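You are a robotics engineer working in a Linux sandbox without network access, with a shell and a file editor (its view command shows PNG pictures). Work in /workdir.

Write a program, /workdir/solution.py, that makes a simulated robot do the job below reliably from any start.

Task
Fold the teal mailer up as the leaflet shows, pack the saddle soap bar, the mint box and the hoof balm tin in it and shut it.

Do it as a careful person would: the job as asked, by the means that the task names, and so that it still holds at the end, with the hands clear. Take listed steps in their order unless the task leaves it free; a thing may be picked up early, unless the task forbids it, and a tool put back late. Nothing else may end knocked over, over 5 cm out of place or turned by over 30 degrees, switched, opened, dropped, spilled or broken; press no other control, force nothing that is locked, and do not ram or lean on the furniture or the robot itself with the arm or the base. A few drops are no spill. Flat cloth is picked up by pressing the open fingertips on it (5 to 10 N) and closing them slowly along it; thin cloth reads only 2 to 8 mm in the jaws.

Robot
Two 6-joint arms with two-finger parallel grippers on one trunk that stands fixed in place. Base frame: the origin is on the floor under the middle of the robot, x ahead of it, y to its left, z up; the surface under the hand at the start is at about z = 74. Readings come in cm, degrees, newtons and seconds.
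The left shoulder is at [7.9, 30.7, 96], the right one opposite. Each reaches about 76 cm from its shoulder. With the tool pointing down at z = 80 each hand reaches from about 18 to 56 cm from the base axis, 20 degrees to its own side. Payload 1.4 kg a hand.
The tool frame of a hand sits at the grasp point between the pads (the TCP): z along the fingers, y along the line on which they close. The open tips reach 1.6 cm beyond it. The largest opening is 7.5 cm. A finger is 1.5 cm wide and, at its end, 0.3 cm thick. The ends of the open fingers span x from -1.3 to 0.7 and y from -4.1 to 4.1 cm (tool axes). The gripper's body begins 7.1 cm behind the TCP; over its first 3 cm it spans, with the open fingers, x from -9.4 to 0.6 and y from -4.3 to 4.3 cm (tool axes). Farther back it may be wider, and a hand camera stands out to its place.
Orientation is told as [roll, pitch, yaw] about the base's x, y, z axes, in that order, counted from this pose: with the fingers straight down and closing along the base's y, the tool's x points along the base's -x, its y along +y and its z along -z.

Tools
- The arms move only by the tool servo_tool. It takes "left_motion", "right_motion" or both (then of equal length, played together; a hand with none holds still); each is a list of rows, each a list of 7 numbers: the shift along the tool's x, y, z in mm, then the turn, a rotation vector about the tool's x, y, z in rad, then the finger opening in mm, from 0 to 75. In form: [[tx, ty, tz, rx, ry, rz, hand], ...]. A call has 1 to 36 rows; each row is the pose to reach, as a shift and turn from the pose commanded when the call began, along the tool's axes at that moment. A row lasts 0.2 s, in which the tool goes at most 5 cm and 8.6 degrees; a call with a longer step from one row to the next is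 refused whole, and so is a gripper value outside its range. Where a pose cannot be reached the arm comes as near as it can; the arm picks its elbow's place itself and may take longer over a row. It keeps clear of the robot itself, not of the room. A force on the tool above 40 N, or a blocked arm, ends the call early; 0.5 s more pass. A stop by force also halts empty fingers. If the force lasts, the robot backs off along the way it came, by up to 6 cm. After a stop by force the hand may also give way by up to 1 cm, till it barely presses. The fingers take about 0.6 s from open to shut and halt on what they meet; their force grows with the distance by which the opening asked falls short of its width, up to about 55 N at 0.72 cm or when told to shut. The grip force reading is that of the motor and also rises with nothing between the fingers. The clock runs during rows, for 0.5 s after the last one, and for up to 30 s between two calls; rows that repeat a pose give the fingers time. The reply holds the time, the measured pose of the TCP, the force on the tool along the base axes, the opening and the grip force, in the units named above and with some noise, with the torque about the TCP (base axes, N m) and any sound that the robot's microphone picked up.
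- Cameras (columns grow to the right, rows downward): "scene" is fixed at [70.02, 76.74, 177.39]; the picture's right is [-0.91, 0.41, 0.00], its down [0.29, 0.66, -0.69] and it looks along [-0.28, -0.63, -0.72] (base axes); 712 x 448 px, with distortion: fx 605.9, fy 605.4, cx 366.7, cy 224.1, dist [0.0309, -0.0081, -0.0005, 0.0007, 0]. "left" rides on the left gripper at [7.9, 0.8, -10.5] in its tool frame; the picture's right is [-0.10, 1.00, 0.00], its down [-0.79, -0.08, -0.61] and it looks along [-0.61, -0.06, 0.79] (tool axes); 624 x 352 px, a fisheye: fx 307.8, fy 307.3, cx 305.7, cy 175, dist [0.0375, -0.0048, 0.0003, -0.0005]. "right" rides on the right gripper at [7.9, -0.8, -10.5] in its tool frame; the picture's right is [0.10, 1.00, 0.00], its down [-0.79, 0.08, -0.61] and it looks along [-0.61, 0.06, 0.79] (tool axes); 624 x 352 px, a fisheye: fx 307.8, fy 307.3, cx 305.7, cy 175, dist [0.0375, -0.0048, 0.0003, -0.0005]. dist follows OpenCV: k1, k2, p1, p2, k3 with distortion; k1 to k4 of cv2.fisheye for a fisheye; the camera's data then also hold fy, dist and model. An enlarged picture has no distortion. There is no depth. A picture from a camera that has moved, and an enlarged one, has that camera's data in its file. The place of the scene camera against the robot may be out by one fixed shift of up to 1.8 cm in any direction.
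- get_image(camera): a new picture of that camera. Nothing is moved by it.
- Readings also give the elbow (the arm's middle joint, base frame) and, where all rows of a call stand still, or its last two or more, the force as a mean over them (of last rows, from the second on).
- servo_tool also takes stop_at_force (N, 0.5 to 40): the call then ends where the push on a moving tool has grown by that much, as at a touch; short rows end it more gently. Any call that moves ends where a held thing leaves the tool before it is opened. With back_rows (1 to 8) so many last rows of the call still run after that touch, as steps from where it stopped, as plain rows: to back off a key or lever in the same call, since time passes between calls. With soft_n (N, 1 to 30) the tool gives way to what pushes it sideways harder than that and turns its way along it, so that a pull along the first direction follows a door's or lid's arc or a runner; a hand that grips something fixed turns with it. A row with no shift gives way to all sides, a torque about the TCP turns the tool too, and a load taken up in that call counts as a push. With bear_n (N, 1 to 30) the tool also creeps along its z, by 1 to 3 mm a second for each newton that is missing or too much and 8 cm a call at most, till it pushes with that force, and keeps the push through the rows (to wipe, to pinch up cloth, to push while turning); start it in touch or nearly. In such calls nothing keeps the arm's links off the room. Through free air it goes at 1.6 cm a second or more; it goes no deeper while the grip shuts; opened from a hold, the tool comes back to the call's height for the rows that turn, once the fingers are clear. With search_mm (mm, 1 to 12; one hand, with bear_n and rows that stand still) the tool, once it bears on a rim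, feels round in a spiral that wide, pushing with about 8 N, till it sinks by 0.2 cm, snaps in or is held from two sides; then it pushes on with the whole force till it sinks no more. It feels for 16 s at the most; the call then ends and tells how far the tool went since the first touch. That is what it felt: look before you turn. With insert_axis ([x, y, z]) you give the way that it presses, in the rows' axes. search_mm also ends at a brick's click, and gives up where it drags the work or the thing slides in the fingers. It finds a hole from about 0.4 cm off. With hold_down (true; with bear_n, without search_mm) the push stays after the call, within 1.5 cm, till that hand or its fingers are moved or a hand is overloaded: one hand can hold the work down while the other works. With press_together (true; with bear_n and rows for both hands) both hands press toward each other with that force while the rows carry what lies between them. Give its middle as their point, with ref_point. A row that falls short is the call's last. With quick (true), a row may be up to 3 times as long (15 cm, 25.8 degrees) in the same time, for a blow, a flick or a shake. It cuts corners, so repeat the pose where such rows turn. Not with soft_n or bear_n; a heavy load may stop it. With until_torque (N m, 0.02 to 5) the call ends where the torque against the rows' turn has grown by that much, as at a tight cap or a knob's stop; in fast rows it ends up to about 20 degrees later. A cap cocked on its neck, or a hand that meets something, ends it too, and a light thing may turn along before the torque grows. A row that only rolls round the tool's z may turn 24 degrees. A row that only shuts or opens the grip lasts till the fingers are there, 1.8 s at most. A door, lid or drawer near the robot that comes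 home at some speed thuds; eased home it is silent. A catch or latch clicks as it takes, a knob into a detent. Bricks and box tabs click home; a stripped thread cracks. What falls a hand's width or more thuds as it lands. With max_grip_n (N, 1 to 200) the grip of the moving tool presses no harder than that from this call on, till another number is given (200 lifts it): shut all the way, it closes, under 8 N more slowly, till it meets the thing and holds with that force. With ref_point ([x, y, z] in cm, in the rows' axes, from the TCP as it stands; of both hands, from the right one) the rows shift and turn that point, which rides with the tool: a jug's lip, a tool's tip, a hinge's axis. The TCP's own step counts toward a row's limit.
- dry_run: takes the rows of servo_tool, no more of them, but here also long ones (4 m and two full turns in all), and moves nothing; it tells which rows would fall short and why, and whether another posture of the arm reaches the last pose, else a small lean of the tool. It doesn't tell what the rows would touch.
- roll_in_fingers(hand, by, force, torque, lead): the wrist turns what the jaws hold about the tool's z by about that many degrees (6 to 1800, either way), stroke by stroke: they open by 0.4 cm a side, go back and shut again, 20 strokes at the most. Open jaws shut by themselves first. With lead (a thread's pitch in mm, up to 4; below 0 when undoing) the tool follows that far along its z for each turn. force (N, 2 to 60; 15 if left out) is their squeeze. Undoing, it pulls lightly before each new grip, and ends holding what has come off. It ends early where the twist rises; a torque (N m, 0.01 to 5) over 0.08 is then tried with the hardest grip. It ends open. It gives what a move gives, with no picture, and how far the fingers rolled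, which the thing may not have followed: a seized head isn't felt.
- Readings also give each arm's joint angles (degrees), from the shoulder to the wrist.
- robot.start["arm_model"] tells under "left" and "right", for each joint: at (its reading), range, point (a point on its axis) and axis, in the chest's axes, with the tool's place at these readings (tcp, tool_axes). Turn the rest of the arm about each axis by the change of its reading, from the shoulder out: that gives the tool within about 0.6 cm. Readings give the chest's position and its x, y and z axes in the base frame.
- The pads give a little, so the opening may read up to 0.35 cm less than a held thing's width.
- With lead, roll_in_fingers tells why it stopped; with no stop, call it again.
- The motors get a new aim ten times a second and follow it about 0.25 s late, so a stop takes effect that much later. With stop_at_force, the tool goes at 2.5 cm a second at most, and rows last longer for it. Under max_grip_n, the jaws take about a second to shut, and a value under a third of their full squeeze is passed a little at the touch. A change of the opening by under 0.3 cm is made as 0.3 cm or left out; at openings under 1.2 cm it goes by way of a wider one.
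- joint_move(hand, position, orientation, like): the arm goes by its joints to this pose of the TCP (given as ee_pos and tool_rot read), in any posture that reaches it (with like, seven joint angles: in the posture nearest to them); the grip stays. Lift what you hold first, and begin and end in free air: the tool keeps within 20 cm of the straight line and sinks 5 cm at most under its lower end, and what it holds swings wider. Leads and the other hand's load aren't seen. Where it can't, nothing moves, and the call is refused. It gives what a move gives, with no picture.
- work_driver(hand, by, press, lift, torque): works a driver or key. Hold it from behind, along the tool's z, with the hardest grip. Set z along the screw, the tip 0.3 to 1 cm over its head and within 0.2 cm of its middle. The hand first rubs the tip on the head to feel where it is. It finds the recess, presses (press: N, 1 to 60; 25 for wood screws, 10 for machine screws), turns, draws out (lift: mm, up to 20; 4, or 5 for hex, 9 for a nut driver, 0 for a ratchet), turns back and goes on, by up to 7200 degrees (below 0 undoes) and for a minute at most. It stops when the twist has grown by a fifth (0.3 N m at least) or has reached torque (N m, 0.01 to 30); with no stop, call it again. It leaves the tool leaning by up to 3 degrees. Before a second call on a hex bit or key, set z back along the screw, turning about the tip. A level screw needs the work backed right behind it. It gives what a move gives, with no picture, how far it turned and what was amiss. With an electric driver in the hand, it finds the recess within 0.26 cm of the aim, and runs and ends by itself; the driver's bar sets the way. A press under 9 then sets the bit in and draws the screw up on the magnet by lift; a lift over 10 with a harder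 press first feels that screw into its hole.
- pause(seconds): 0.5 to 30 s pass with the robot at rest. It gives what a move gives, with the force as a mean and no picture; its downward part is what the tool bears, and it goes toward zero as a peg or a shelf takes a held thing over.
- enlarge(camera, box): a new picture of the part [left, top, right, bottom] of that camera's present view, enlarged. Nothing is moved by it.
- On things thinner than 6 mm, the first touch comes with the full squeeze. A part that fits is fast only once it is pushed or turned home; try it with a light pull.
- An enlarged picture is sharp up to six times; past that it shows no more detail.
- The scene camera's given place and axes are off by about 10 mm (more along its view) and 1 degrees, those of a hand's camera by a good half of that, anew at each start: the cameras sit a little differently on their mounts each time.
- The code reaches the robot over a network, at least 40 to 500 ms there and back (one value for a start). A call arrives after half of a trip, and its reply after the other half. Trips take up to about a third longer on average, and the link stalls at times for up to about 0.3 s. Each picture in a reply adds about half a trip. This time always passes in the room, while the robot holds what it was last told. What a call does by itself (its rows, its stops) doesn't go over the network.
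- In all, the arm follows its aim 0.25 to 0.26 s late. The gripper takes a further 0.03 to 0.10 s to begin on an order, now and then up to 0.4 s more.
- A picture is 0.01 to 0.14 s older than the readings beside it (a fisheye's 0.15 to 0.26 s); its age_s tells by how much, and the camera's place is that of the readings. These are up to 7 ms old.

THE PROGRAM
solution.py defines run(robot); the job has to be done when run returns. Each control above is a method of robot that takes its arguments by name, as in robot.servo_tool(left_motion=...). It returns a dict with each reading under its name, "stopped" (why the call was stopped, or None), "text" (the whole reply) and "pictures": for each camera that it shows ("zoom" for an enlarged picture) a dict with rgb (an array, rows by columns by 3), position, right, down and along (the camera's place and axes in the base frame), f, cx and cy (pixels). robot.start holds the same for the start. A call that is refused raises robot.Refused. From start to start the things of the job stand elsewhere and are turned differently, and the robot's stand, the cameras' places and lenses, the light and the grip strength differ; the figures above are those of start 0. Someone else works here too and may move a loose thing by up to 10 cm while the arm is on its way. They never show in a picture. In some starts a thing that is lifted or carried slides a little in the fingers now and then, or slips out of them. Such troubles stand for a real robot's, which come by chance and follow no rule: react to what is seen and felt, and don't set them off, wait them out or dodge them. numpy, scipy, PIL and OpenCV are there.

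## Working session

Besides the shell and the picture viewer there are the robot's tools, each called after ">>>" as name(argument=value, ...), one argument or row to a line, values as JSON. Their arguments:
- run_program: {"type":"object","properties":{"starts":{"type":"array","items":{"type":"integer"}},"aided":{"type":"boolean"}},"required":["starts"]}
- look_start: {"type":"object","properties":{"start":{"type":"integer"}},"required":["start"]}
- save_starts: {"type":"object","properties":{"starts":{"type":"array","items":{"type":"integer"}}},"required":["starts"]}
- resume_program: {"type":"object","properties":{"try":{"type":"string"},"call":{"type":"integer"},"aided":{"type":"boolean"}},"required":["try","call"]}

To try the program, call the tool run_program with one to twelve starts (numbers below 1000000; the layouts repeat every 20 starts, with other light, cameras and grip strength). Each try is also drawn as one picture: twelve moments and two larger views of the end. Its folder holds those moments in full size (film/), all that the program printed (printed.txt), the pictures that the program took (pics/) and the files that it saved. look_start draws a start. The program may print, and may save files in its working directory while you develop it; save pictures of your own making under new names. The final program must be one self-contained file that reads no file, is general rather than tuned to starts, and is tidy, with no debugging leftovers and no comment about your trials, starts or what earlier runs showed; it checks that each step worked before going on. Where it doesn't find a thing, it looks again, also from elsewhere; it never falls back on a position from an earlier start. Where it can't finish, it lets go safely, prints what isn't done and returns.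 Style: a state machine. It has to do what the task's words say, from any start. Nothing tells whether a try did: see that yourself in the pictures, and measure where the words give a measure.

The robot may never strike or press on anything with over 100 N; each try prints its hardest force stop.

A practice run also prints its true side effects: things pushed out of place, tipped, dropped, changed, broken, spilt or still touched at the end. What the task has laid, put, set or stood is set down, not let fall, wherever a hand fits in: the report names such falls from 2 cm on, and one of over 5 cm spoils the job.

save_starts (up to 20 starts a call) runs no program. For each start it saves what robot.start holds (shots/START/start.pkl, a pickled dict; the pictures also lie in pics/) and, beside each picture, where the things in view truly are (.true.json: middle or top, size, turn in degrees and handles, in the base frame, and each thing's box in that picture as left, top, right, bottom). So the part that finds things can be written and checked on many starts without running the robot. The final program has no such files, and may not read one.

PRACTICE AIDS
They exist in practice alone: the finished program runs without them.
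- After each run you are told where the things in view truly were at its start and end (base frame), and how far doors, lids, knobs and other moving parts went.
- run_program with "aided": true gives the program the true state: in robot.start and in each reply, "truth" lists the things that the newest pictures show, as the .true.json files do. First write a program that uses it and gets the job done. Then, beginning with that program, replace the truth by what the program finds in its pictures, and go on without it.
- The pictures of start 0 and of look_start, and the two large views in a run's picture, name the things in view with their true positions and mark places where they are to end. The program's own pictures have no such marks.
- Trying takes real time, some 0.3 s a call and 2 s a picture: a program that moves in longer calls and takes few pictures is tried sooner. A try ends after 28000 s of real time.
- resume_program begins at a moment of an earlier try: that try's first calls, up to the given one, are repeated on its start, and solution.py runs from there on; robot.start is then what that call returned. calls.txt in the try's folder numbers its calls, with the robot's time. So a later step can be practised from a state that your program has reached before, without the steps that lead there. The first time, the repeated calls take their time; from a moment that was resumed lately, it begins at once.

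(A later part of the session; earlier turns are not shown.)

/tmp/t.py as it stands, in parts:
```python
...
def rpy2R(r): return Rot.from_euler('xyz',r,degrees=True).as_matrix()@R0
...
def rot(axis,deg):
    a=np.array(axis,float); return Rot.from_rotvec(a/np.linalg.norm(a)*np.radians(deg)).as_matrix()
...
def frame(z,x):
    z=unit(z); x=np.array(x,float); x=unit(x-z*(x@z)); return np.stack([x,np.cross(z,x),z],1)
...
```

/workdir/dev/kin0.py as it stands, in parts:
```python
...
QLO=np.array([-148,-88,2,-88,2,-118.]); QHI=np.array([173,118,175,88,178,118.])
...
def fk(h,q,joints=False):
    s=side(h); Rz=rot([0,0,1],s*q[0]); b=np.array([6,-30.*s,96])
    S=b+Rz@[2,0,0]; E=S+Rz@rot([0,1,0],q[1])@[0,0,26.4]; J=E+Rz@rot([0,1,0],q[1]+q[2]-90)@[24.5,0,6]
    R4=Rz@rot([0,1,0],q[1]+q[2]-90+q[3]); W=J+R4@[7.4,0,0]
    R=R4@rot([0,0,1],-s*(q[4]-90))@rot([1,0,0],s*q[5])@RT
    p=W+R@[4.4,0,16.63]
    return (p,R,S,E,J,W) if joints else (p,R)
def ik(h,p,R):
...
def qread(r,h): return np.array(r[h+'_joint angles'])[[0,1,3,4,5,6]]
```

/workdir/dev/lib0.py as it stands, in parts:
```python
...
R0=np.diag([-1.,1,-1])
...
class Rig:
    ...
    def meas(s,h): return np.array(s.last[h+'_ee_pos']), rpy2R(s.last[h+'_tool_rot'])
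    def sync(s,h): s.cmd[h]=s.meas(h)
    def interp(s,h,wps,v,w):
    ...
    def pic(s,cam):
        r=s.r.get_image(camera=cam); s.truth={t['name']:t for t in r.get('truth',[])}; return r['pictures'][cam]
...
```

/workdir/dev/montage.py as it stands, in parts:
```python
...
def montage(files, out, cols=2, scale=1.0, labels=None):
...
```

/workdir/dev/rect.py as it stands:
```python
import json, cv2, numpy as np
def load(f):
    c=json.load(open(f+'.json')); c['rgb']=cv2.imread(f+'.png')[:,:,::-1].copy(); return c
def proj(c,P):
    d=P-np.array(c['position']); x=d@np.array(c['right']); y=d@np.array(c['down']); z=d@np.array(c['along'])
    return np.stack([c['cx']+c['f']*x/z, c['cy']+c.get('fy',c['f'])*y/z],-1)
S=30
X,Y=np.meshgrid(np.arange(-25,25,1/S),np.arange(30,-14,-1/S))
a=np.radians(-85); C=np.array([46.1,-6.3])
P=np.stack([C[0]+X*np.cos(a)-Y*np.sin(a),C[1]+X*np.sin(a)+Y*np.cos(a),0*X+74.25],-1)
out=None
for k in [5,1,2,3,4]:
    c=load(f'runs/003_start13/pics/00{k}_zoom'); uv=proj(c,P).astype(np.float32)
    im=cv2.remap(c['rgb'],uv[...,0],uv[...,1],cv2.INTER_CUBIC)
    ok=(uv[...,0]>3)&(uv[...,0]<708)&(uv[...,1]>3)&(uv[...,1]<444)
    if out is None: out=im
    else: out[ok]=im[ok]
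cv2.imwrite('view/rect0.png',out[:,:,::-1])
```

```bash
cd /workdir
python3 - <<'EOF'
import cv2, numpy as np
im=cv2.imread('/workdir/view/rect0.png')
# redo rectification with the corrected scale
import re
s=open('/workdir/dev/rect.py').read()
s=s.replace("a=np.radians(-85)","Xm,Ym=X,Y\nc0,s0=np.cos(np.radians(-0.33)),np.sin(np.radians(-0.33))\nX=(721/30-25)+31.4/30*(c0*Xm-s0*Ym); Y=(30-776/30)+31.4/30*(s0*Xm+c0*Ym)\na=np.radians(-85)").replace('rect0','rect1')
exec(s)
im=cv2.imread('/workdir/view/rect1.png').astype(float)
t=((im[...,0]+im[...,1])/2-im[...,2]>35).astype(np.uint8)
cs,h=cv2.findContours(t,cv2.RETR_CCOMP,cv2.CHAIN_APPROX_NONE)
for c in cs:
    if cv2.contourArea(c)>300:
        p=cv2.approxPolyDP(c,2.2,True)[:,0]
        print([(round(float(x)/30-25,2),round(30-float(y)/30,2)) for x,y in p])
EOF
```

```text
[(-22.3, 4.5), (-22.27, 1.07), (-22.47, 0.83), (-22.47, -0.77), (-22.27, -1.0), (-22.2, -4.47), (-15.63, -4.87), (-15.47, -5.23), (-9.83, -5.27), (-9.4, -5.13), (-9.0, -5.23), (-8.93, -5.4), (-9.03, -5.5), (-13.23, -5.5), (-13.57, -5.87), (-13.53, -9.57), (-11.1, -11.0), (-9.03, -11.17), (-8.8, -11.37), (-1.1, -11.37), (-0.93, -10.83), (-0.53, -10.43), (0.17, -10.3), (0.63, -10.47), (1.0, -10.83), (1.23, -11.37), (8.43, -11.4), (9.03, -11.37), (9.13, -11.17), (11.2, -11.03), (13.6, -9.6), (13.57, -5.87), (13.2, -5.5), (9.07, -5.5), (9.07, -5.23), (15.53, -5.3), (15.67, -4.87), (21.77, -4.6), (22.2, -4.5), (22.17, -1.27), (22.2, -1.03), (22.43, -0.8), (22.3, -0.73), (22.27, 0.63), (22.37, 0.8), (22.17, 1.07), (22.13, 4.5), (15.7, 4.8), (15.43, 5.23), (9.77, 5.27), (9.4, 5.13), (8.97, 5.23), (9.03, 5.47), (13.1, 5.47), (13.57, 5.93), (13.5, 9.63), (11.1, 11.03), (9.07, 11.17), (8.8, 11.43), (8.27, 11.47), (8.13, 11.6), (8.23, 11.77), (9.5, 12.07), (10.67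, 12.77), (11.67, 13.67), (12.63, 14.83), (13.37, 15.93), (13.37, 18.77), (12.87, 19.03), (8.33, 20.63), (8.13, 20.8), (8.1, 21.33), (7.53, 21.57), (7.53, 24.8), (7.37, 25.7), (6.8, 26.53), (6.0, 27.0), (5.3, 27.13), (-5.77, 27.13), (-6.57, 26.97), (-7.2, 26.53), (-7.7, 25.8), (-7.87, 25.03), (-7.8, 21.6), (-7.9, 21.47), (-8.27, 21.43), (-8.37, 20.8), (-13.63, 18.83), (-13.63, 16.13), (-13.03, 15.13), (-11.9, 13.73), (-10.7, 12.67), (-9.37, 11.97), (-8.4, 11.8), (-8.27, 11.57), (-8.37, 11.47), (-8.93, 11.47), (-9.2, 11.17), (-11.3, 11.07), (-13.67, 9.67), (-13.67, 5.97), (-13.27, 5.53), (-9.17, 5.53), (-9.0, 5.4), (-9.0, 5.23), (-9.5, 5.13), (-9.97, 5.3), (-15.5, 5.27), (-15.63, 4.87), (-15.8, 4.8), (-18.2, 4.77)]
[(8.43, 1.1), (8.73, 1.1), (8.87, 0.9), (8.87, -1.03), (8.77, -1.13), (8.43, -1.1), (8.33, -0.97), (8.33, 1.0)]
[(-8.8, 1.13), (-8.57, 1.13), (-8.4, 0.97), (-8.37, -0.67), (-8.5, -1.1), (-8.77, -1.1), (-8.93, -0.73), (-8.93, 1.0)]
```

```bash
cd /workdir; cat > dev/vis0.py <<'EOF'
import cv2
CARD=0.25
def _panels():
    P={}
    def add(n,parent,pivot,axis,poly): P[n]=(parent,np.array([*pivot,CARD/2]),np.array([*axis,0.]),np.array(poly,float))
    sym=lambda half:[*half,*[(-x,y) for x,y in half[::-1]]]
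    add('base',None,(0,0),(1,0),sym([(9.33,-5.15),(9.33,5.15)]))
    add('front','base',(0,-5.15),(-1,0),sym([(0.3,-10.34),(0.8,-10.6),(1.12,-11.39),(8.99,-11.39),(8.99,-5.15)]))
    add('back','base',(0,5.15),(1,0),sym([(8.99,5.15),(8.99,11.44)]))
    add('lid','back',(0,11.44),(1,0),sym([(8.21,11.44),(8.21,21.48)]))
    add('tuck','lid',(0,21.48),(1,0),sym([(7.68,21.48),(7.68,24.9),(7.52,25.75),(7.0,26.52),(6.28,26.98),(5.5,27.12)]))
    ear=[(8.99,5.5),(13.2,5.5),(13.58,5.88),(13.58,9.62),(11.15,11.04),(8.99,11.18)]
    for n,s in (('R',1),('L',-1)):
        m=lambda pts,t=1:[(s*x,t*y) for x,y in pts][::s*t]
        add('fear'+n,'front',(s*8.99,0),(0,-s),m(ear,-1))
        add('bear'+n,'back',(s*8.99,0),(0,-s),m(ear))
        add('wing'+n,'lid',(s*8.21,0),(0,-s),m([(8.21,11.78),(9.43,12.02),(10.68,12.72),(11.78,13.7),(12.8,14.95),(13.5,16),(13.5,18.8),(8.21,20.78)]))
        add('outer'+n,'base',(s*9.33,0),(0,-s),m([(9.33,-5.15),(9.8,-5.28),(15.63,-5.28),(15.63,5.28),(9.8,5.28),(9.33,5.15)]))
        add('top'+n,'outer'+n,(s*15.63,0),(0,-s),m([(15.63,-4.86),(16.3,-4.83),(16.3,4.83),(15.63,4.86)]))
        add('inner'+n,'top'+n,(s*16.3,0),(0,-s),m([(16.3,-4.83),(22.23,-4.5),(22.23,4.5),(16.3,4.83)]))
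    return P
PANELS=_panels()
def panel_poses(ang):
    T={}
    for n,(par,piv,ax,_) in PANELS.items():
        if par is None: T[n]=(np.eye(3),np.zeros(3)); continue
        R,t=T[par]; Rh=rot(ax,ang.get(n,0)); T[n]=(R@Rh,t+R@(piv-Rh@piv))
    return T
def cam_pose(c): return np.array(c['position'],float),Rot.from_matrix(np.stack([c['right'],c['down'],c['along']],1)).as_matrix()
def project(c,X):
    x,y,z=X[...,0],X[...,1],X[...,2]; d=c.get('dist')
    if c.get('model')=='fisheye':
        r=np.hypot(x,y)+1e-9; t=np.arctan2(r,z); t2=t*t; k=t*(1+t2*(d[0]+t2*(d[1]+t2*(d[2]+t2*d[3]))))/r; a,b=x*k,y*k
    else:
        z=np.maximum(z,1e-3); a,b=x/z,y/z
        if d is not None:
            r2=np.minimum(a*a+b*b,1.5); k=1+r2*(d[0]+r2*(d[1]+r2*d[4])); a,b=a*k+2*d[2]*a*b+d[3]*(r2+2*a*a),b*k+d[2]*(r2+2*b*b)+2*d[3]*a*b
    return np.stack([c['cx']+c['f']*a,c['cy']+c.get('fy',c['f'])*b],-1)
def unproject(c,uv):
    uv=np.asarray(uv,float); a=(uv[...,0]-c['cx'])/c['f']; b=(uv[...,1]-c['cy'])/c.get('fy',c['f']); d=c.get('dist')
    if c.get('model')=='fisheye':
        r=np.hypot(a,b)+1e-9; t=r.copy()
        for _ in range(6): t2=t*t; t=r/(1+t2*(d[0]+t2*(d[1]+t2*(d[2]+t2*d[3]))))
        return np.stack([a/r*np.sin(t),b/r*np.sin(t),np.cos(t)],-1)
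    x,y=a,b
    if d is not None:
        for _ in range(5): r2=x*x+y*y; k=1+r2*(d[0]+r2*d[1]); x,y=a/k,b/k
    v=np.stack([x,y,np.ones_like(x)],-1); return v/np.linalg.norm(v,axis=-1,keepdims=True)
def flat_outline(step=0.5):
    pts,nrm=[],[]
    polys={n:p[3].astype(np.float32) for n,p in PANELS.items()}
    for n,poly in polys.items():
        for a,b in zip(poly,np.roll(poly,-1,0)):
            L=np.linalg.norm(b-a); t=(b-a)/L; o=np.array([t[1],-t[0]])
            k=int(L/step)
            for i in range(k):
                p=a+(b-a)*(i+.5)/k
                if all(cv2.pointPolygonTest(q,tuple(map(float,p+o*e)),True)<-0.01 for q in polys.values() for e in (.1,.5)) and not (abs(p[0])>22 and abs(p[1])<1.4):
                    pts.append([*p,CARD]); nrm.append([*o,0])
    return np.array(pts),np.array(nrm)
def teal(rgb):
    f=rgb.astype(np.float32); return ((f[...,1]+f[...,2])/2-f[...,0])/(f.sum(-1)/3+25)
def sample(img,uv): return cv2.remap(img,uv[...,0].astype(np.float32),uv[...,1].astype(np.float32),cv2.INTER_LINEAR,borderMode=cv2.BORDER_CONSTANT,borderValue=np.nan)
def fit_flat(c,p,R,dbg=None):
    """p,R: camera pose in the mailer frame."""
    P,N=flat_outline(); f=c['rgb'].astype(np.float32); tl=(f[...,1]+f[...,2])/2-f[...,0]
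    for rng in (40,30,20,12,6,4,3,3):
        uv=project(c,(P-p)@R); n=project(c,(P+N*.05-p)@R)-uv; tg=project(c,(P+np.cross(N,[0,0,1])*.05-p)@R)-uv
        tg/=np.linalg.norm(tg,axis=1,keepdims=True); n=n-tg*(n*tg).sum(1,keepdims=True); n/=np.linalg.norm(n,axis=1,keepdims=True)
        s=np.arange(-rng-3,rng+3.1,.5); prof=sample(tl,uv[:,None]+n[:,None]*s[None,:,None])
        ins,out=prof[:,:-12],prof[:,12:]; gr=prof[:,5:-7]-prof[:,7:-5]
        sc=np.nan_to_num(np.where((ins>35)&(out<-15),gr,0)); k=sc.argmax(1); ok=sc.max(1)>8
        d=s[6:-6][k]; i=np.arange(len(k)); k0=np.clip(k,1,sc.shape[1]-2); a,b,e=gr[i,k0-1],gr[i,k0],gr[i,k0+1]; d=d+np.nan_to_num(np.clip(.5*(a-e)/(a-2*b+e-1e-9),-1,1))*.5
        tgt=(uv+n*d[:,None])[ok]; nn=n[ok]; Q=P[ok]
        for it in range(4):
            res=lambda x:((project(c,(Q-p-x[:3])@(Rot.from_rotvec(x[3:]).as_matrix()@R))-tgt)*nn).sum(1)
            r=res(np.zeros(6)); J=np.stack([(res(np.eye(6)[j]*1e-4)-r)/1e-4 for j in range(6)],1)
            w=1/(1+(r/max(rng/4,.6))**2); A=J.T@(J*w[:,None])+np.diag([1,1,1,400,400,400.])*rng/4; x=-np.linalg.solve(A,J.T@(w*r))
            p=p+x[:3]; R=Rot.from_rotvec(x[3:]).as_matrix()@R
    if dbg is not None:
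        im=cv2.resize(c['rgb'][...,::-1],None,fx=2,fy=2)
        for u,o in zip(project(c,(P-p)@R),ok): cv2.circle(im,(int(u[0]*2+1),int(u[1]*2+1)),1,(0,0,255) if o else (255,0,0),-1)
        dbg.append(im)
    return p,R,ok.sum(),np.median(np.abs(r))
EOF
cat dev/lib0.py dev/kin0.py dev/vis0.py > /tmp/t.py; cat >> /tmp/t.py <<'EOF'
import sys; sys.path.insert(0,'dev'); from montage import montage
dbg=[]
for run,C,yaw in (('005_start7',[38.3,-1.0,74],-90.0),('005_start18',[33.8,-4.7,74],-107.0)):
    Rm=rot([0,0,1],yaw)
    for h,c,r in pickle.load(open(f'runs/{run}/views.pkl','rb')):
        p0,R0c=cam_pose(c); p,R,n,e=fit_flat(c,Rm.T@(p0-C),Rm.T@R0c,dbg); p=Rm@p+C; R=Rm@R
        tp=np.array(r[h+'_ee_pos']); TR=rpy2R(r[h+'_tool_rot']); loc=R0c.T@(tp+TR[:,2]*1.6-p0); tip=p+R@loc
        print(run[-7:],h[0],n,round(e,2),'cam',p-p0,'rot',Rot.from_matrix(R@R0c.T).as_rotvec(degrees=True),'tool',Rot.from_matrix(TR.T@R@R0c.T@TR).as_rotvec(degrees=True),'tip',tip-tp-TR[:,2]*1.6, project(c,loc))
montage(dbg[:4],'view/a.png',2,0.75)
EOF
python3 /tmp/t.py
```

```text
_start7 l 222 0.22 cam [-0.12  0.05  0.35] rot [1.08 0.15 0.62] tool [-1.09  0.17 -0.59] tip [-0.14  0.36  0.31] [304.48 155.  ]
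_start7 l 187 0.24 cam [-0.46  0.33  0.37] rot [2.55 1.89 1.04] tool [-2.59  1.17 -1.77] tip [-0.71  0.94 -0.14] [317.3 144.1]
_start7 l 177 0.2 cam [-0.2   0.2   0.71] rot [1.27 0.69 2.03] tool [-0.15  1.4  -2.06] tip [-0.08  0.58  0.5 ] [299.27 154.39]
_start7 l 209 0.16 cam [-0.41  0.9   0.46] rot [2.67 1.66 0.51] tool [-0.76  3.08 -0.25] tip [-0.58  1.36 -0.14] [303.6  138.08]
_start7 l 159 0.22 cam [-0.38 -0.15  0.04] rot [ 0.47 -0.57  0.34] tool [-0.55 -0.56 -0.2 ] tip [-0.26 -0.    0.13] [295.99 164.47]
_start7 l 154 0.36 cam [-0.34 -0.17  0.1 ] rot [ 0.91 -0.52  1.02] tool [-0.97 -0.53 -0.95] tip [-0.22  0.18  0.16] [298.27 165.11]
_start7 l 149 0.23 cam [-0.75  0.16  0.56] rot [1.67 2.06 1.32] tool [-1.79  2.09 -1.11] tip [-1.15  0.68  0.25] [312.43 134.77]
_start7 r 236 0.2 cam [-0.94 -0.89 -0.28] rot [ 0.14 -2.35  5.13] tool [-0.06 -2.25 -5.17] tip [-0.57 -0.13  0.07] [305.39 154.85]
_start7 r 178 0.25 cam [-1.24 -1.04 -0.55] rot [-1.63 -3.44  3.56] tool [ 1.59 -1.45 -4.75] tip [-1.   -0.84 -0.25] [291.68 144.33]
_start7 r 155 0.22 cam [ 0.22 -0.84  0.22] rot [ 0.35 -1.59  3.55] tool [ 1.07 -1.08 -3.59] tip [ 0.07 -0.56  0.36] [309.05 153.34]
_start7 r 212 0.18 cam [-0.06 -1.65 -0.06] rot [-2.28 -1.95  4.72] tool [ 1.07  0.36 -5.48] tip [-0.49 -1.4  -0.16] [305.85 133.67]
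_start7 r 176 0.24 cam [-0.98 -0.71 -0.4 ] rot [-0.51 -3.1   5.22] tool [-0.54 -2.88 -5.34] tip [-0.62  0.21  0.18] [312.26 165.14]
_start7 r 171 0.28 cam [-0.93 -0.46 -0.41] rot [-0.33 -3.44  4.62] tool [ 0.01 -3.4  -4.66] tip [-0.33  0.23  0.15] [310.16 165.5 ]
_start7 r 176 0.29 cam [-1.34 -0.92  0.09] rot [-1.45 -0.59  4.44] tool [ 0.99 -0.64 -4.56] tip [-1.26 -0.52  0.16] [296.61 133.73]
start18 l 225 0.22 cam [ 0.53  1.61 -0.09] rot [ 2.11  0.13 -3.11] tool [-2.06  0.19  3.15] tip [ 0.45  1.62 -0.15] [305.06 153.31]
start18 l 152 0.25 cam [-0.52  0.9   0.76] rot [ 5.11  0.92 -1.58] tool [-5.13  1.47  1.02] tip [-0.85  1.64  0.13] [312.16 146.13]
start18 l 222 0.21 cam [0.48 0.41 0.36] rot [-0.67  1.39  0.18] tool [ 1.53  0.18 -0.21] tip [0.21 0.28 0.37] [301.   154.76]
start18 l 225 0.21 cam [1.02 1.89 0.62] rot [ 4.79  2.32 -3.96] tool [-0.03  5.08  4.26] tip [ 0.05  2.15 -0.39] [303.69 143.55]
start18 l 151 0.19 cam [-0.24  0.5  -0.04] rot [ 1.32 -1.62 -4.57] tool [-0.35 -1.41  4.81] tip [-0.11 -0.11  0.22] [298.95 159.76]
start18 l 151 0.17 cam [-0.32  0.23 -0.05] rot [ 1.34 -2.93 -2.8 ] tool [-1.17 -2.91  2.89] tip [0.23 0.07 0.38] [301.82 156.64]
start18 l 140 0.18 cam [-0.48  1.02  0.45] rot [ 3.56  4.95 -1.94] tool [-3.29  4.94  2.39] tip [-1.47  1.44 -0.31] [308.26 141.96]
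start18 r 192 0.26 cam [ 0.76 -0.93 -1.25] rot [-1.29 -0.01  1.77] tool [ 1.3   0.05 -1.76] tip [ 0.73 -0.96 -1.27] [304.5  152.94]
start18 r 142 0.2 cam [-0.35 -0.06  0.01] rot [-5.26  1.08 -0.2 ] tool [5.28 0.78 0.63] tip [-0.54 -1.07 -0.64] [297.04 147.15]
start18 r 148 0.15 cam [-0.25 -0.07 -0.73] rot [ 0.52  1.16 -3.13] tool [-1.18  0.13  3.17] tip [-0.08 -0.15 -0.73] [307.74 150.36]
start18 r 182 0.19 cam [ 0.9  -1.13 -0.12] rot [-4.96  2.39  2.13] tool [ 0.77  5.24 -2.6 ] tip [ 0.21 -1.63 -1.15] [305.81 142.61]
start18 r 143 0.23 cam [ 0.08 -0.83 -1.19] rot [-0.42 -1.63  4.26] tool [-0.47 -1.45 -4.31] tip [ 0.22 -0.12 -0.91] [309.63 156.32]
start18 r 135 0.22 cam [ 0.51 -0.32 -1.25] rot [-0.63 -2.98  1.21] tool [ 0.54 -2.97 -1.28] tip [ 1.1  -0.26 -0.78] [307.64 157.85]
start18 r 150 0.3 cam [-0.04 -1.28 -0.96] rot [-3.03  5.38  0.22] tool [ 2.94  5.4  -0.63] tip [-1.13 -1.85 -1.76] [299.42 141.42]
```

View /workdir/view/a.png

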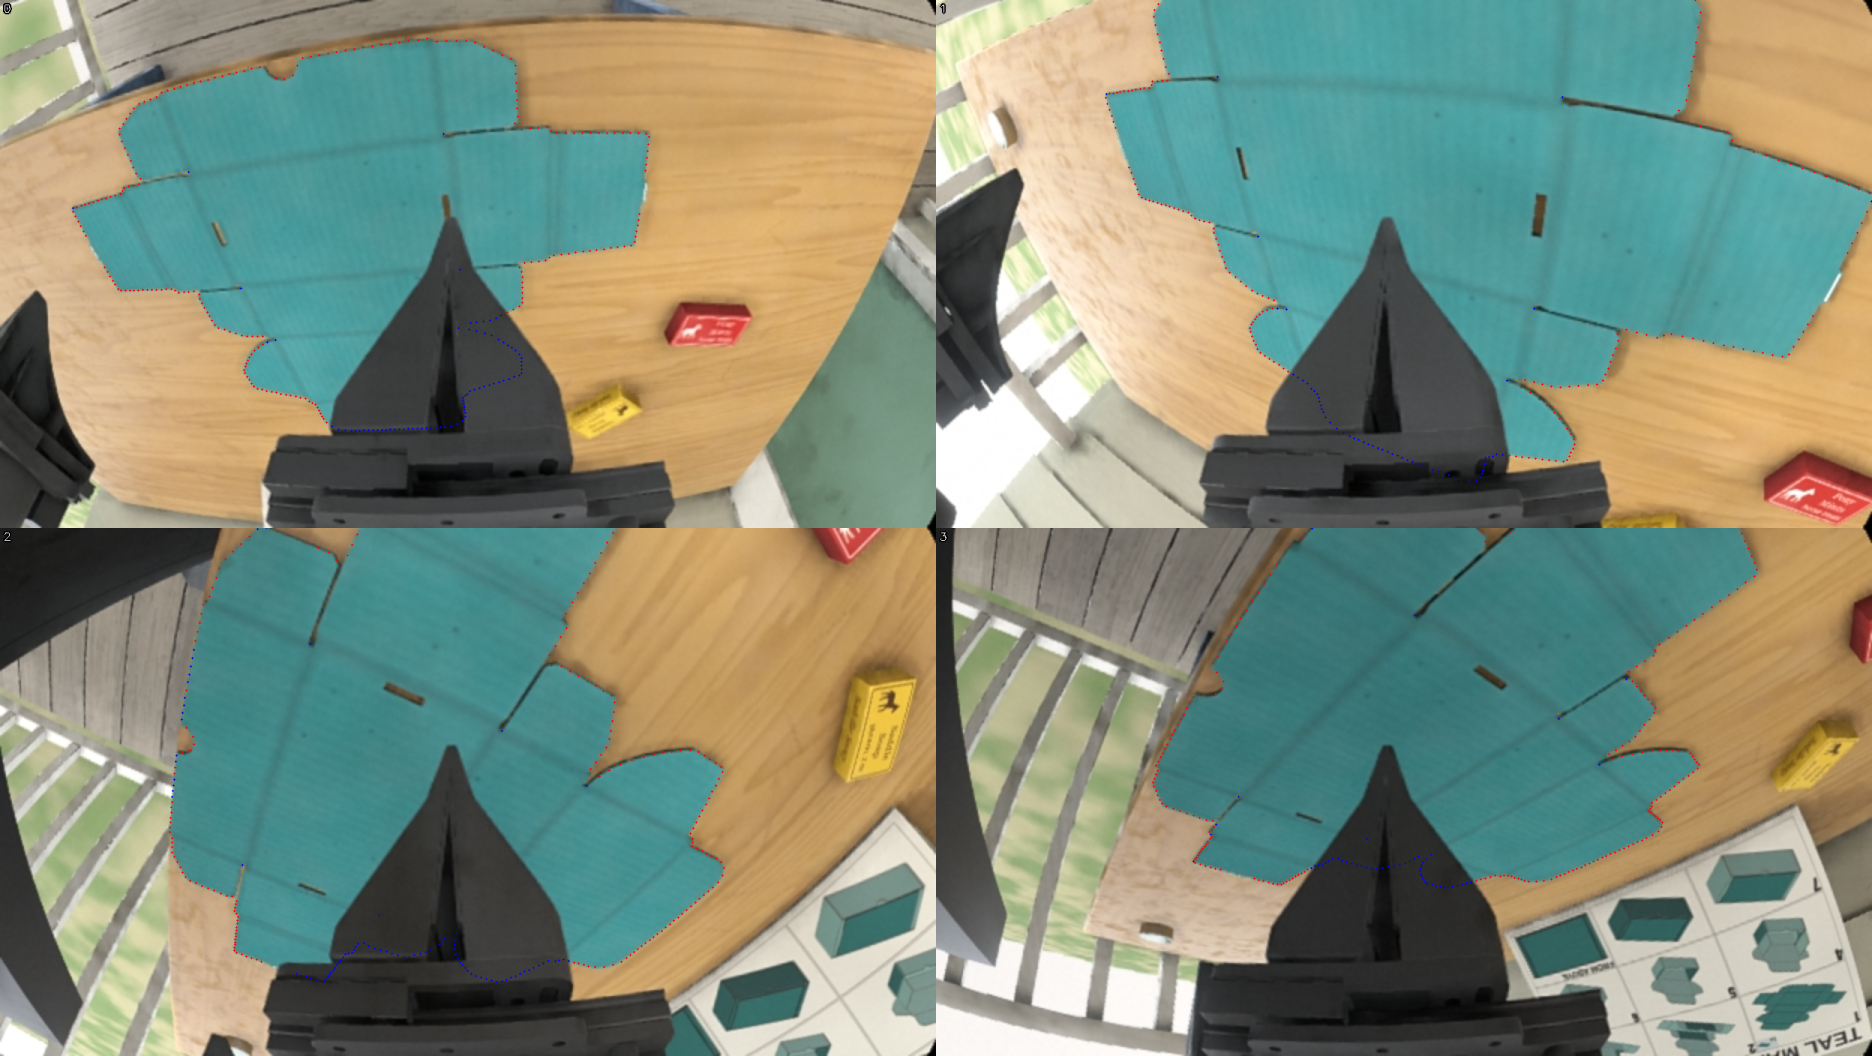

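```bash
cd /workdir
cat > dev/rig1.py <<'EOF'
BAND=np.array([.38,1.15,.87,.85,.9,.9]); BIAS=np.array([0,.1,.14,.1,0,0])
class Rig1(Rig):
    """Paths are given as wanted read poses; commands get the friction band added."""
    def __init__(s,robot):
        super().__init__(robot); s.want=dict(s.cmd); s.lead={h:np.zeros(6) for h in H}; s.scene=robot.start['pictures']['scene']
    def go(s,left=None,right=None,v=3,w=7,hold=0,comp=True,**kw):
        sent=s.cmd; s.cmd=dict(s.want)
        P={h:s.interp(h,x,v,w) for h,x in (('left',left),('right',right)) if x is not None}
        s.cmd=sent; rows={}; n=max(len(x) for x in P.values())+hold
        for h,path in P.items():
            path+= [path[-1]]*(n-len(path))
            q=ik(h,*s.want[h])[0]; rows[h]=[]
            for p,R,gap in path:
                q1,slack=ik(h,p,R)
                if slack<0.3 or (q1<QLO).any() or (q1>QHI).any(): print('LIMIT',h,p,q1,slack)
                if comp: s.lead[h]=np.clip(s.lead[h]+(q1-q)*6,-BAND,BAND)
                q=q1; rows[h].append((*fk(h,q+s.lead[h]-BIAS),gap))
            s.want[h]=path[-1][:2]
        for i in range(0,n,36):
            a={}
            for h in rows:
                p0,Rz=s.cmd[h]
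                a[h+'_motion']=[[*(Rz.T@(p-p0)*10).tolist(),*Rot.from_matrix(Rz.T@R).as_rotvec().tolist(),float(np.clip(g,0,75))] for p,R,g in rows[h][i:i+36]]
            s.last=s.r.servo_tool(**a,**kw); s.n+=1
            for h in rows:
                p,R,g=rows[h][i:i+36][-1]; s.cmd[h]=(p,R); s.g[h]=g
            if s.last['stopped']:
                print('STOP',s.last['stopped'])
                for h in rows: s.sync(h); s.want[h]=s.cmd[h]; s.lead[h]*=0
                break
        return s.last
    def wait(s,t=0.5): s.last=s.r.pause(seconds=t)
    def show(s,h,tag=''):
        p,R=s.meas(h); pc,Rc=s.want[h]
        print(f"{tag} t={s.last['time']} {h[0]} tip={p+R[:,2]*1.6} e={p-pc} dq={qread(s.last,h)-ik(h,pc,Rc)[0]} F={s.last[h+'_contact_force']} g={s.last[h+'_finger_gap']}")
EOF
cat > dev/e3.py <<'EOF'
def run(robot):
    g=Rig1(robot); P=[]; out=open('log.txt','w')
    import sys; sys.stdout=out
    g.go(left=[([30,25,92],R0,0)],right=[([30,-25,92],R0,0)],v=2.5,w=4)
    for h,s in (('left',1),('right',-1)):
        for p,R in (([30,s*8,90],R0),([36,s*4,82],rot([1,0,0],-s*30)@R0),([40,s*10,84],rot([0,0,1],-s*60)@R0),([32,s*6,84],rot([0,0,1],-s*45)@rot([0,1,0],-25)@R0),([42,s*5,86],rot([0,1,0],-10)@R0),([42,s*5,86],rot([0,1,0],0)@R0),([42,s*5,86],rot([0,1,0],-10)@R0),([36,s*2,82],rot([0,0,1],s*50)@R0),([36,s*2,82],rot([0,0,1],s*30)@R0),([36,s*8,82],rot([1,0,0],-s*45)@rot([0,0,1],-s*90)@R0),([36,s*8,82],rot([1,0,0],-s*30)@rot([0,0,1],-s*90)@R0),([25,s*8,82],rot([0,1,0],-30)@R0)):
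            g.go(**{h:[(p,R,0)]},v=2.5,w=4.5); g.show(h); g.wait(1.0); g.show(h,'   '); P.append((h,g.pic(h),{k:v for k,v in g.last.items() if k!='pictures'},g.lead[h].copy()))
        g.go(**{h:[([30,s*30,92],R0,0)]},v=2.5,w=4.5)
    pickle.dump(P,open('views.pkl','wb')); out.close(); sys.stdout=sys.__stdout__
EOF
cat dev/lib0.py dev/kin0.py dev/rig1.py dev/e3.py > solution.py
```

```text
(no output)
```

>>> run_program(
  starts=[7,18],
)

```text
start 7: the program ran to its end; ended at 127 s after 75 calls; force stops 0; side effects: none; picture: runs/006_start7/film.png
truly, at the start (base frame, cm): teal mailer middle [38.3, -1.0, 74.1], turned -90.0 degrees; saddle soap bar middle [64.7, 21.2, 74.9], turned -48.0 degrees; teal mailer inside top [38.7, -1.0, 74.3], turned -90.0 degrees; mint box middle [52.5, 30.1, 74.8], turned 78.0 degrees; hoof balm tin middle [36.5, -51.7, 74.9], turned 162.0 degrees; teal mailer right front ear middle [30.0, -12.2, 74.1], turned to -0.0 degrees (shut 90.0, open 0.0); teal mailer right outer wall middle [38.2, -13.5, 74.1], turned to -0.0 degrees (shut 90.0, open 0.0); teal mailer right wall top middle [38.2, -17.0, 74.1], turned to -0.0 degrees (shut 90.0, open 0.0); teal mailer left front ear middle [30.2, 10.3, 74.1], turned to -0.0 degrees (shut 90.0, open 0.0); teal mailer front wall middle [30.0, -1.0, 74.1], turned to 0.0 degrees (shut 90.0, open 0.0); teal mailer right inner wall middle [38.2, -20.4, 74.1], turned to -0.0 degrees (shut 90.0, open 0.0); teal mailer left outer wall middle [38.3, 11.5, 74.1], turned to -0.0 degrees (shut 90.0, open 0.0); teal mailer left wall top middle [38.3, 15.0, 74.1], turned to -0.0 degrees (shut 90.0, open 0.0); teal mailer left inner wall middle [38.4, 18.4, 74.1],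 turned to -0.0 degrees (shut 90.0, open 0.0); teal mailer right back ear middle [46.4, -12.3, 74.1], turned to 0.0 degrees (shut 90.0, open 0.0); teal mailer left back ear middle [46.5, 10.2, 74.1], turned to 0.0 degrees (shut 90.0, open 0.0)
truly, at the end (base frame, cm): teal mailer middle [38.3, -1.0, 74.1], turned -90.0 degrees; saddle soap bar middle [64.7, 21.2, 74.9], turned -48.0 degrees; teal mailer inside top [38.7, -1.0, 74.3], turned -90.0 degrees; mint box middle [52.5, 30.1, 74.8], turned 78.0 degrees; hoof balm tin middle [36.5, -51.7, 74.9], turned 162.0 degrees; teal mailer right inner wall middle [38.2, -20.4, 74.1], turned to -0.0 degrees (shut 90.0, open 0.0); teal mailer left inner wall middle [38.4, 18.4, 74.1], turned to -0.0 degrees (shut 90.0, open 0.0); teal mailer right wall top middle [38.2, -17.0, 74.1], turned to -0.0 degrees (shut 90.0, open 0.0); teal mailer left wall top middle [38.3, 15.0, 74.1], turned to -0.0 degrees (shut 90.0, open 0.0); teal mailer right front ear middle [30.0, -12.2, 74.1], turned to -0.0 degrees (shut 90.0, open 0.0); teal mailer right outer wall middle [38.2, -13.5, 74.1], turned to -0.0 degrees (shut 90.0, open 0.0); teal mailer left front ear middle [30.2, 10.3, 74.1], turned to -0.0 degrees (shut 90.0, open 0.0); teal mailer left outer wall middle [38.3, 11.5, 74.1], turned to -0.0 degrees (shut 90.0, open 0.0); teal mailer right back ear middle [46.4, -12.3, 74.1], turned to 0.0 degrees (shut 90.0, open 0.0); teal mailer left back ear middle [46.5, 10.2, 74.1], turned to 0.0 degrees (shut 90.0, open 0.0); teal mailer front wall middle [30.0, -1.0, 74.1], turned to 0.0 degrees (shut 90.0, open 0.0)
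truly, parts that move: teal mailer right front ear turns from 90 (shut) to 0 (open) degrees: -0 at the start, -0 to -0 on the way, -0 at the end; teal mailer right outer wall turns from 90 (shut) to 0 (open) degrees: -0 at the start, -0 to -0 on the way, -0 at the end; teal mailer right wall top turns from 90 (shut) to 0 (open) degrees: -0 at the start, -0 to -0 on the way, -0 at the end; teal mailer left front ear turns from 90 (shut) to 0 (open) degrees: -0 at the start, -0 to -0 on the way, -0 at the end; teal mailer front wall turns from 90 (shut) to 0 (open) degrees: 0 at the start, 0 to 0 on the way, 0 at the end; teal mailer right inner wall turns from 90 (shut) to 0 (open) degrees: -0 at the start, -0 to -0 on the way, -0 at the end; teal mailer left outer wall turns from 90 (shut) to 0 (open) degrees: -0 at the start, -0 to -0 on the way, -0 at the end; teal mailer left wall top turns from 90 (shut) to 0 (open) degrees: -0 at the start, -0 to -0 on the way, -0 at the end

start 18: the program ran to its end; ended at 113 s after 75 calls; force stops 0; side effects: none; picture: runs/006_start18/film.png
truly, at the start (base frame, cm): teal mailer middle [33.8, -4.7, 74.1], turned -107.0 degrees; saddle soap bar middle [42.0, 40.4, 74.9], turned -2.0 degrees; teal mailer inside top [34.2, -4.8, 74.3], turned -107.0 degrees; mint box middle [47.9, 28.2, 74.8], turned 167.0 degrees; hoof balm tin middle [42.9, -27.9, 74.9], turned 173.0 degrees; teal mailer right outer wall middle [30.2, -16.6, 74.1], turned to -0.0 degrees (shut 90.0, open 0.0); teal mailer right wall top middle [29.2, -20.0, 74.1], turned to -0.0 degrees (shut 90.0, open 0.0); teal mailer right front ear middle [22.8, -13.1, 74.1], turned to -0.0 degrees (shut 90.0, open 0.0); teal mailer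 right back ear middle [38.4, -17.8, 74.1], turned to 0.0 degrees (shut 90.0, open 0.0); teal mailer front wall middle [25.9, -2.3, 74.1], turned to 0.0 degrees (shut 90.0, open 0.0); teal mailer right inner wall middle [28.3, -23.2, 74.1], turned to -0.0 degrees (shut 90.0, open 0.0); teal mailer back wall middle [41.8, -7.0, 74.1], turned to -0.0 degrees (shut 90.0, open 0.0); teal mailer left inner wall middle [39.4, 13.9, 74.1], turned to -0.0 degrees (shut 90.0, open 0.0); teal mailer left wall top middle [38.4, 10.7, 74.1], turned to -0.0 degrees (shut 90.0, open 0.0); teal mailer right lid wing middle [46.5, -19.4, 74.1], turned to 0.0 degrees (shut 90.0, open 0.0); teal mailer left front ear middle [29.3, 8.5, 74.1], turned to -0.0 degrees (shut 90.0, open 0.0)
truly, at the end (base frame, cm): teal mailer middle [33.8, -4.7, 74.1], turned -107.0 degrees; saddle soap bar middle [42.0, 40.4, 74.9], turned -2.0 degrees; teal mailer inside top [34.2, -4.8, 74.3], turned -107.0 degrees; mint box middle [47.9, 28.2, 74.8], turned 167.0 degrees; hoof balm tin middle [42.9, -27.9, 74.9], turned 173.0 degrees; teal mailer right inner wall middle [28.3, -23.2, 74.1], turned to -0.0 degrees (shut 90.0, open 0.0); teal mailer right wall top middle [29.2, -20.0, 74.1], turned to -0.0 degrees (shut 90.0, open 0.0); teal mailer right outer wall middle [30.2, -16.6, 74.1], turned to -0.0 degrees (shut 90.0, open 0.0); teal mailer right back ear middle [38.4, -17.8, 74.1], turned to 0.0 degrees (shut 90.0, open 0.0); teal mailer right front ear middle [22.8, -13.1, 74.1], turned to -0.0 degrees (shut 90.0, open 0.0); teal mailer left inner wall middle [39.4, 13.9, 74.1], turned to -0.0 degrees (shut 90.0, open 0.0); teal mailer right lid wing middle [46.5, -19.4, 74.1], turned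 to 0.0 degrees (shut 90.0, open 0.0); teal mailer left wall top middle [38.4, 10.7, 74.1], turned to -0.0 degrees (shut 90.0, open 0.0); teal mailer left front ear middle [29.3, 8.5, 74.1], turned to -0.0 degrees (shut 90.0, open 0.0); teal mailer left outer wall middle [37.4, 7.3, 74.1], turned to -0.0 degrees (shut 90.0, open 0.0); teal mailer back wall middle [41.8, -7.0, 74.1], turned to -0.0 degrees (shut 90.0, open 0.0)
truly, parts that move: teal mailer right outer wall turns from 90 (shut) to 0 (open) degrees: -0 at the start, -0 to -0 on the way, -0 at the end; teal mailer right wall top turns from 90 (shut) to 0 (open) degrees: -0 at the start, -0 to -0 on the way, -0 at the end; teal mailer right front ear turns from 90 (shut) to 0 (open) degrees: -0 at the start, -0 to -0 on the way, -0 at the end; teal mailer right back ear turns from 90 (shut) to 0 (open) degrees: 0 at the start, 0 to 0 on the way, 0 at the end; teal mailer front wall turns from 90 (shut) to 0 (open) degrees: 0 at the start, 0 to 0 on the way, 0 at the end; teal mailer right inner wall turns from 90 (shut) to 0 (open) degrees: -0 at the start, -0 to -0 on the way, -0 at the end; teal mailer back wall turns from 90 (shut) to 0 (open) degrees: -0 at the start, -0 to -0 on the way, -0 at the end; teal mailer left inner wall turns from 90 (shut) to 0 (open) degrees: -0 at the start, -0 to -0 on the way, -0 at the end
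```

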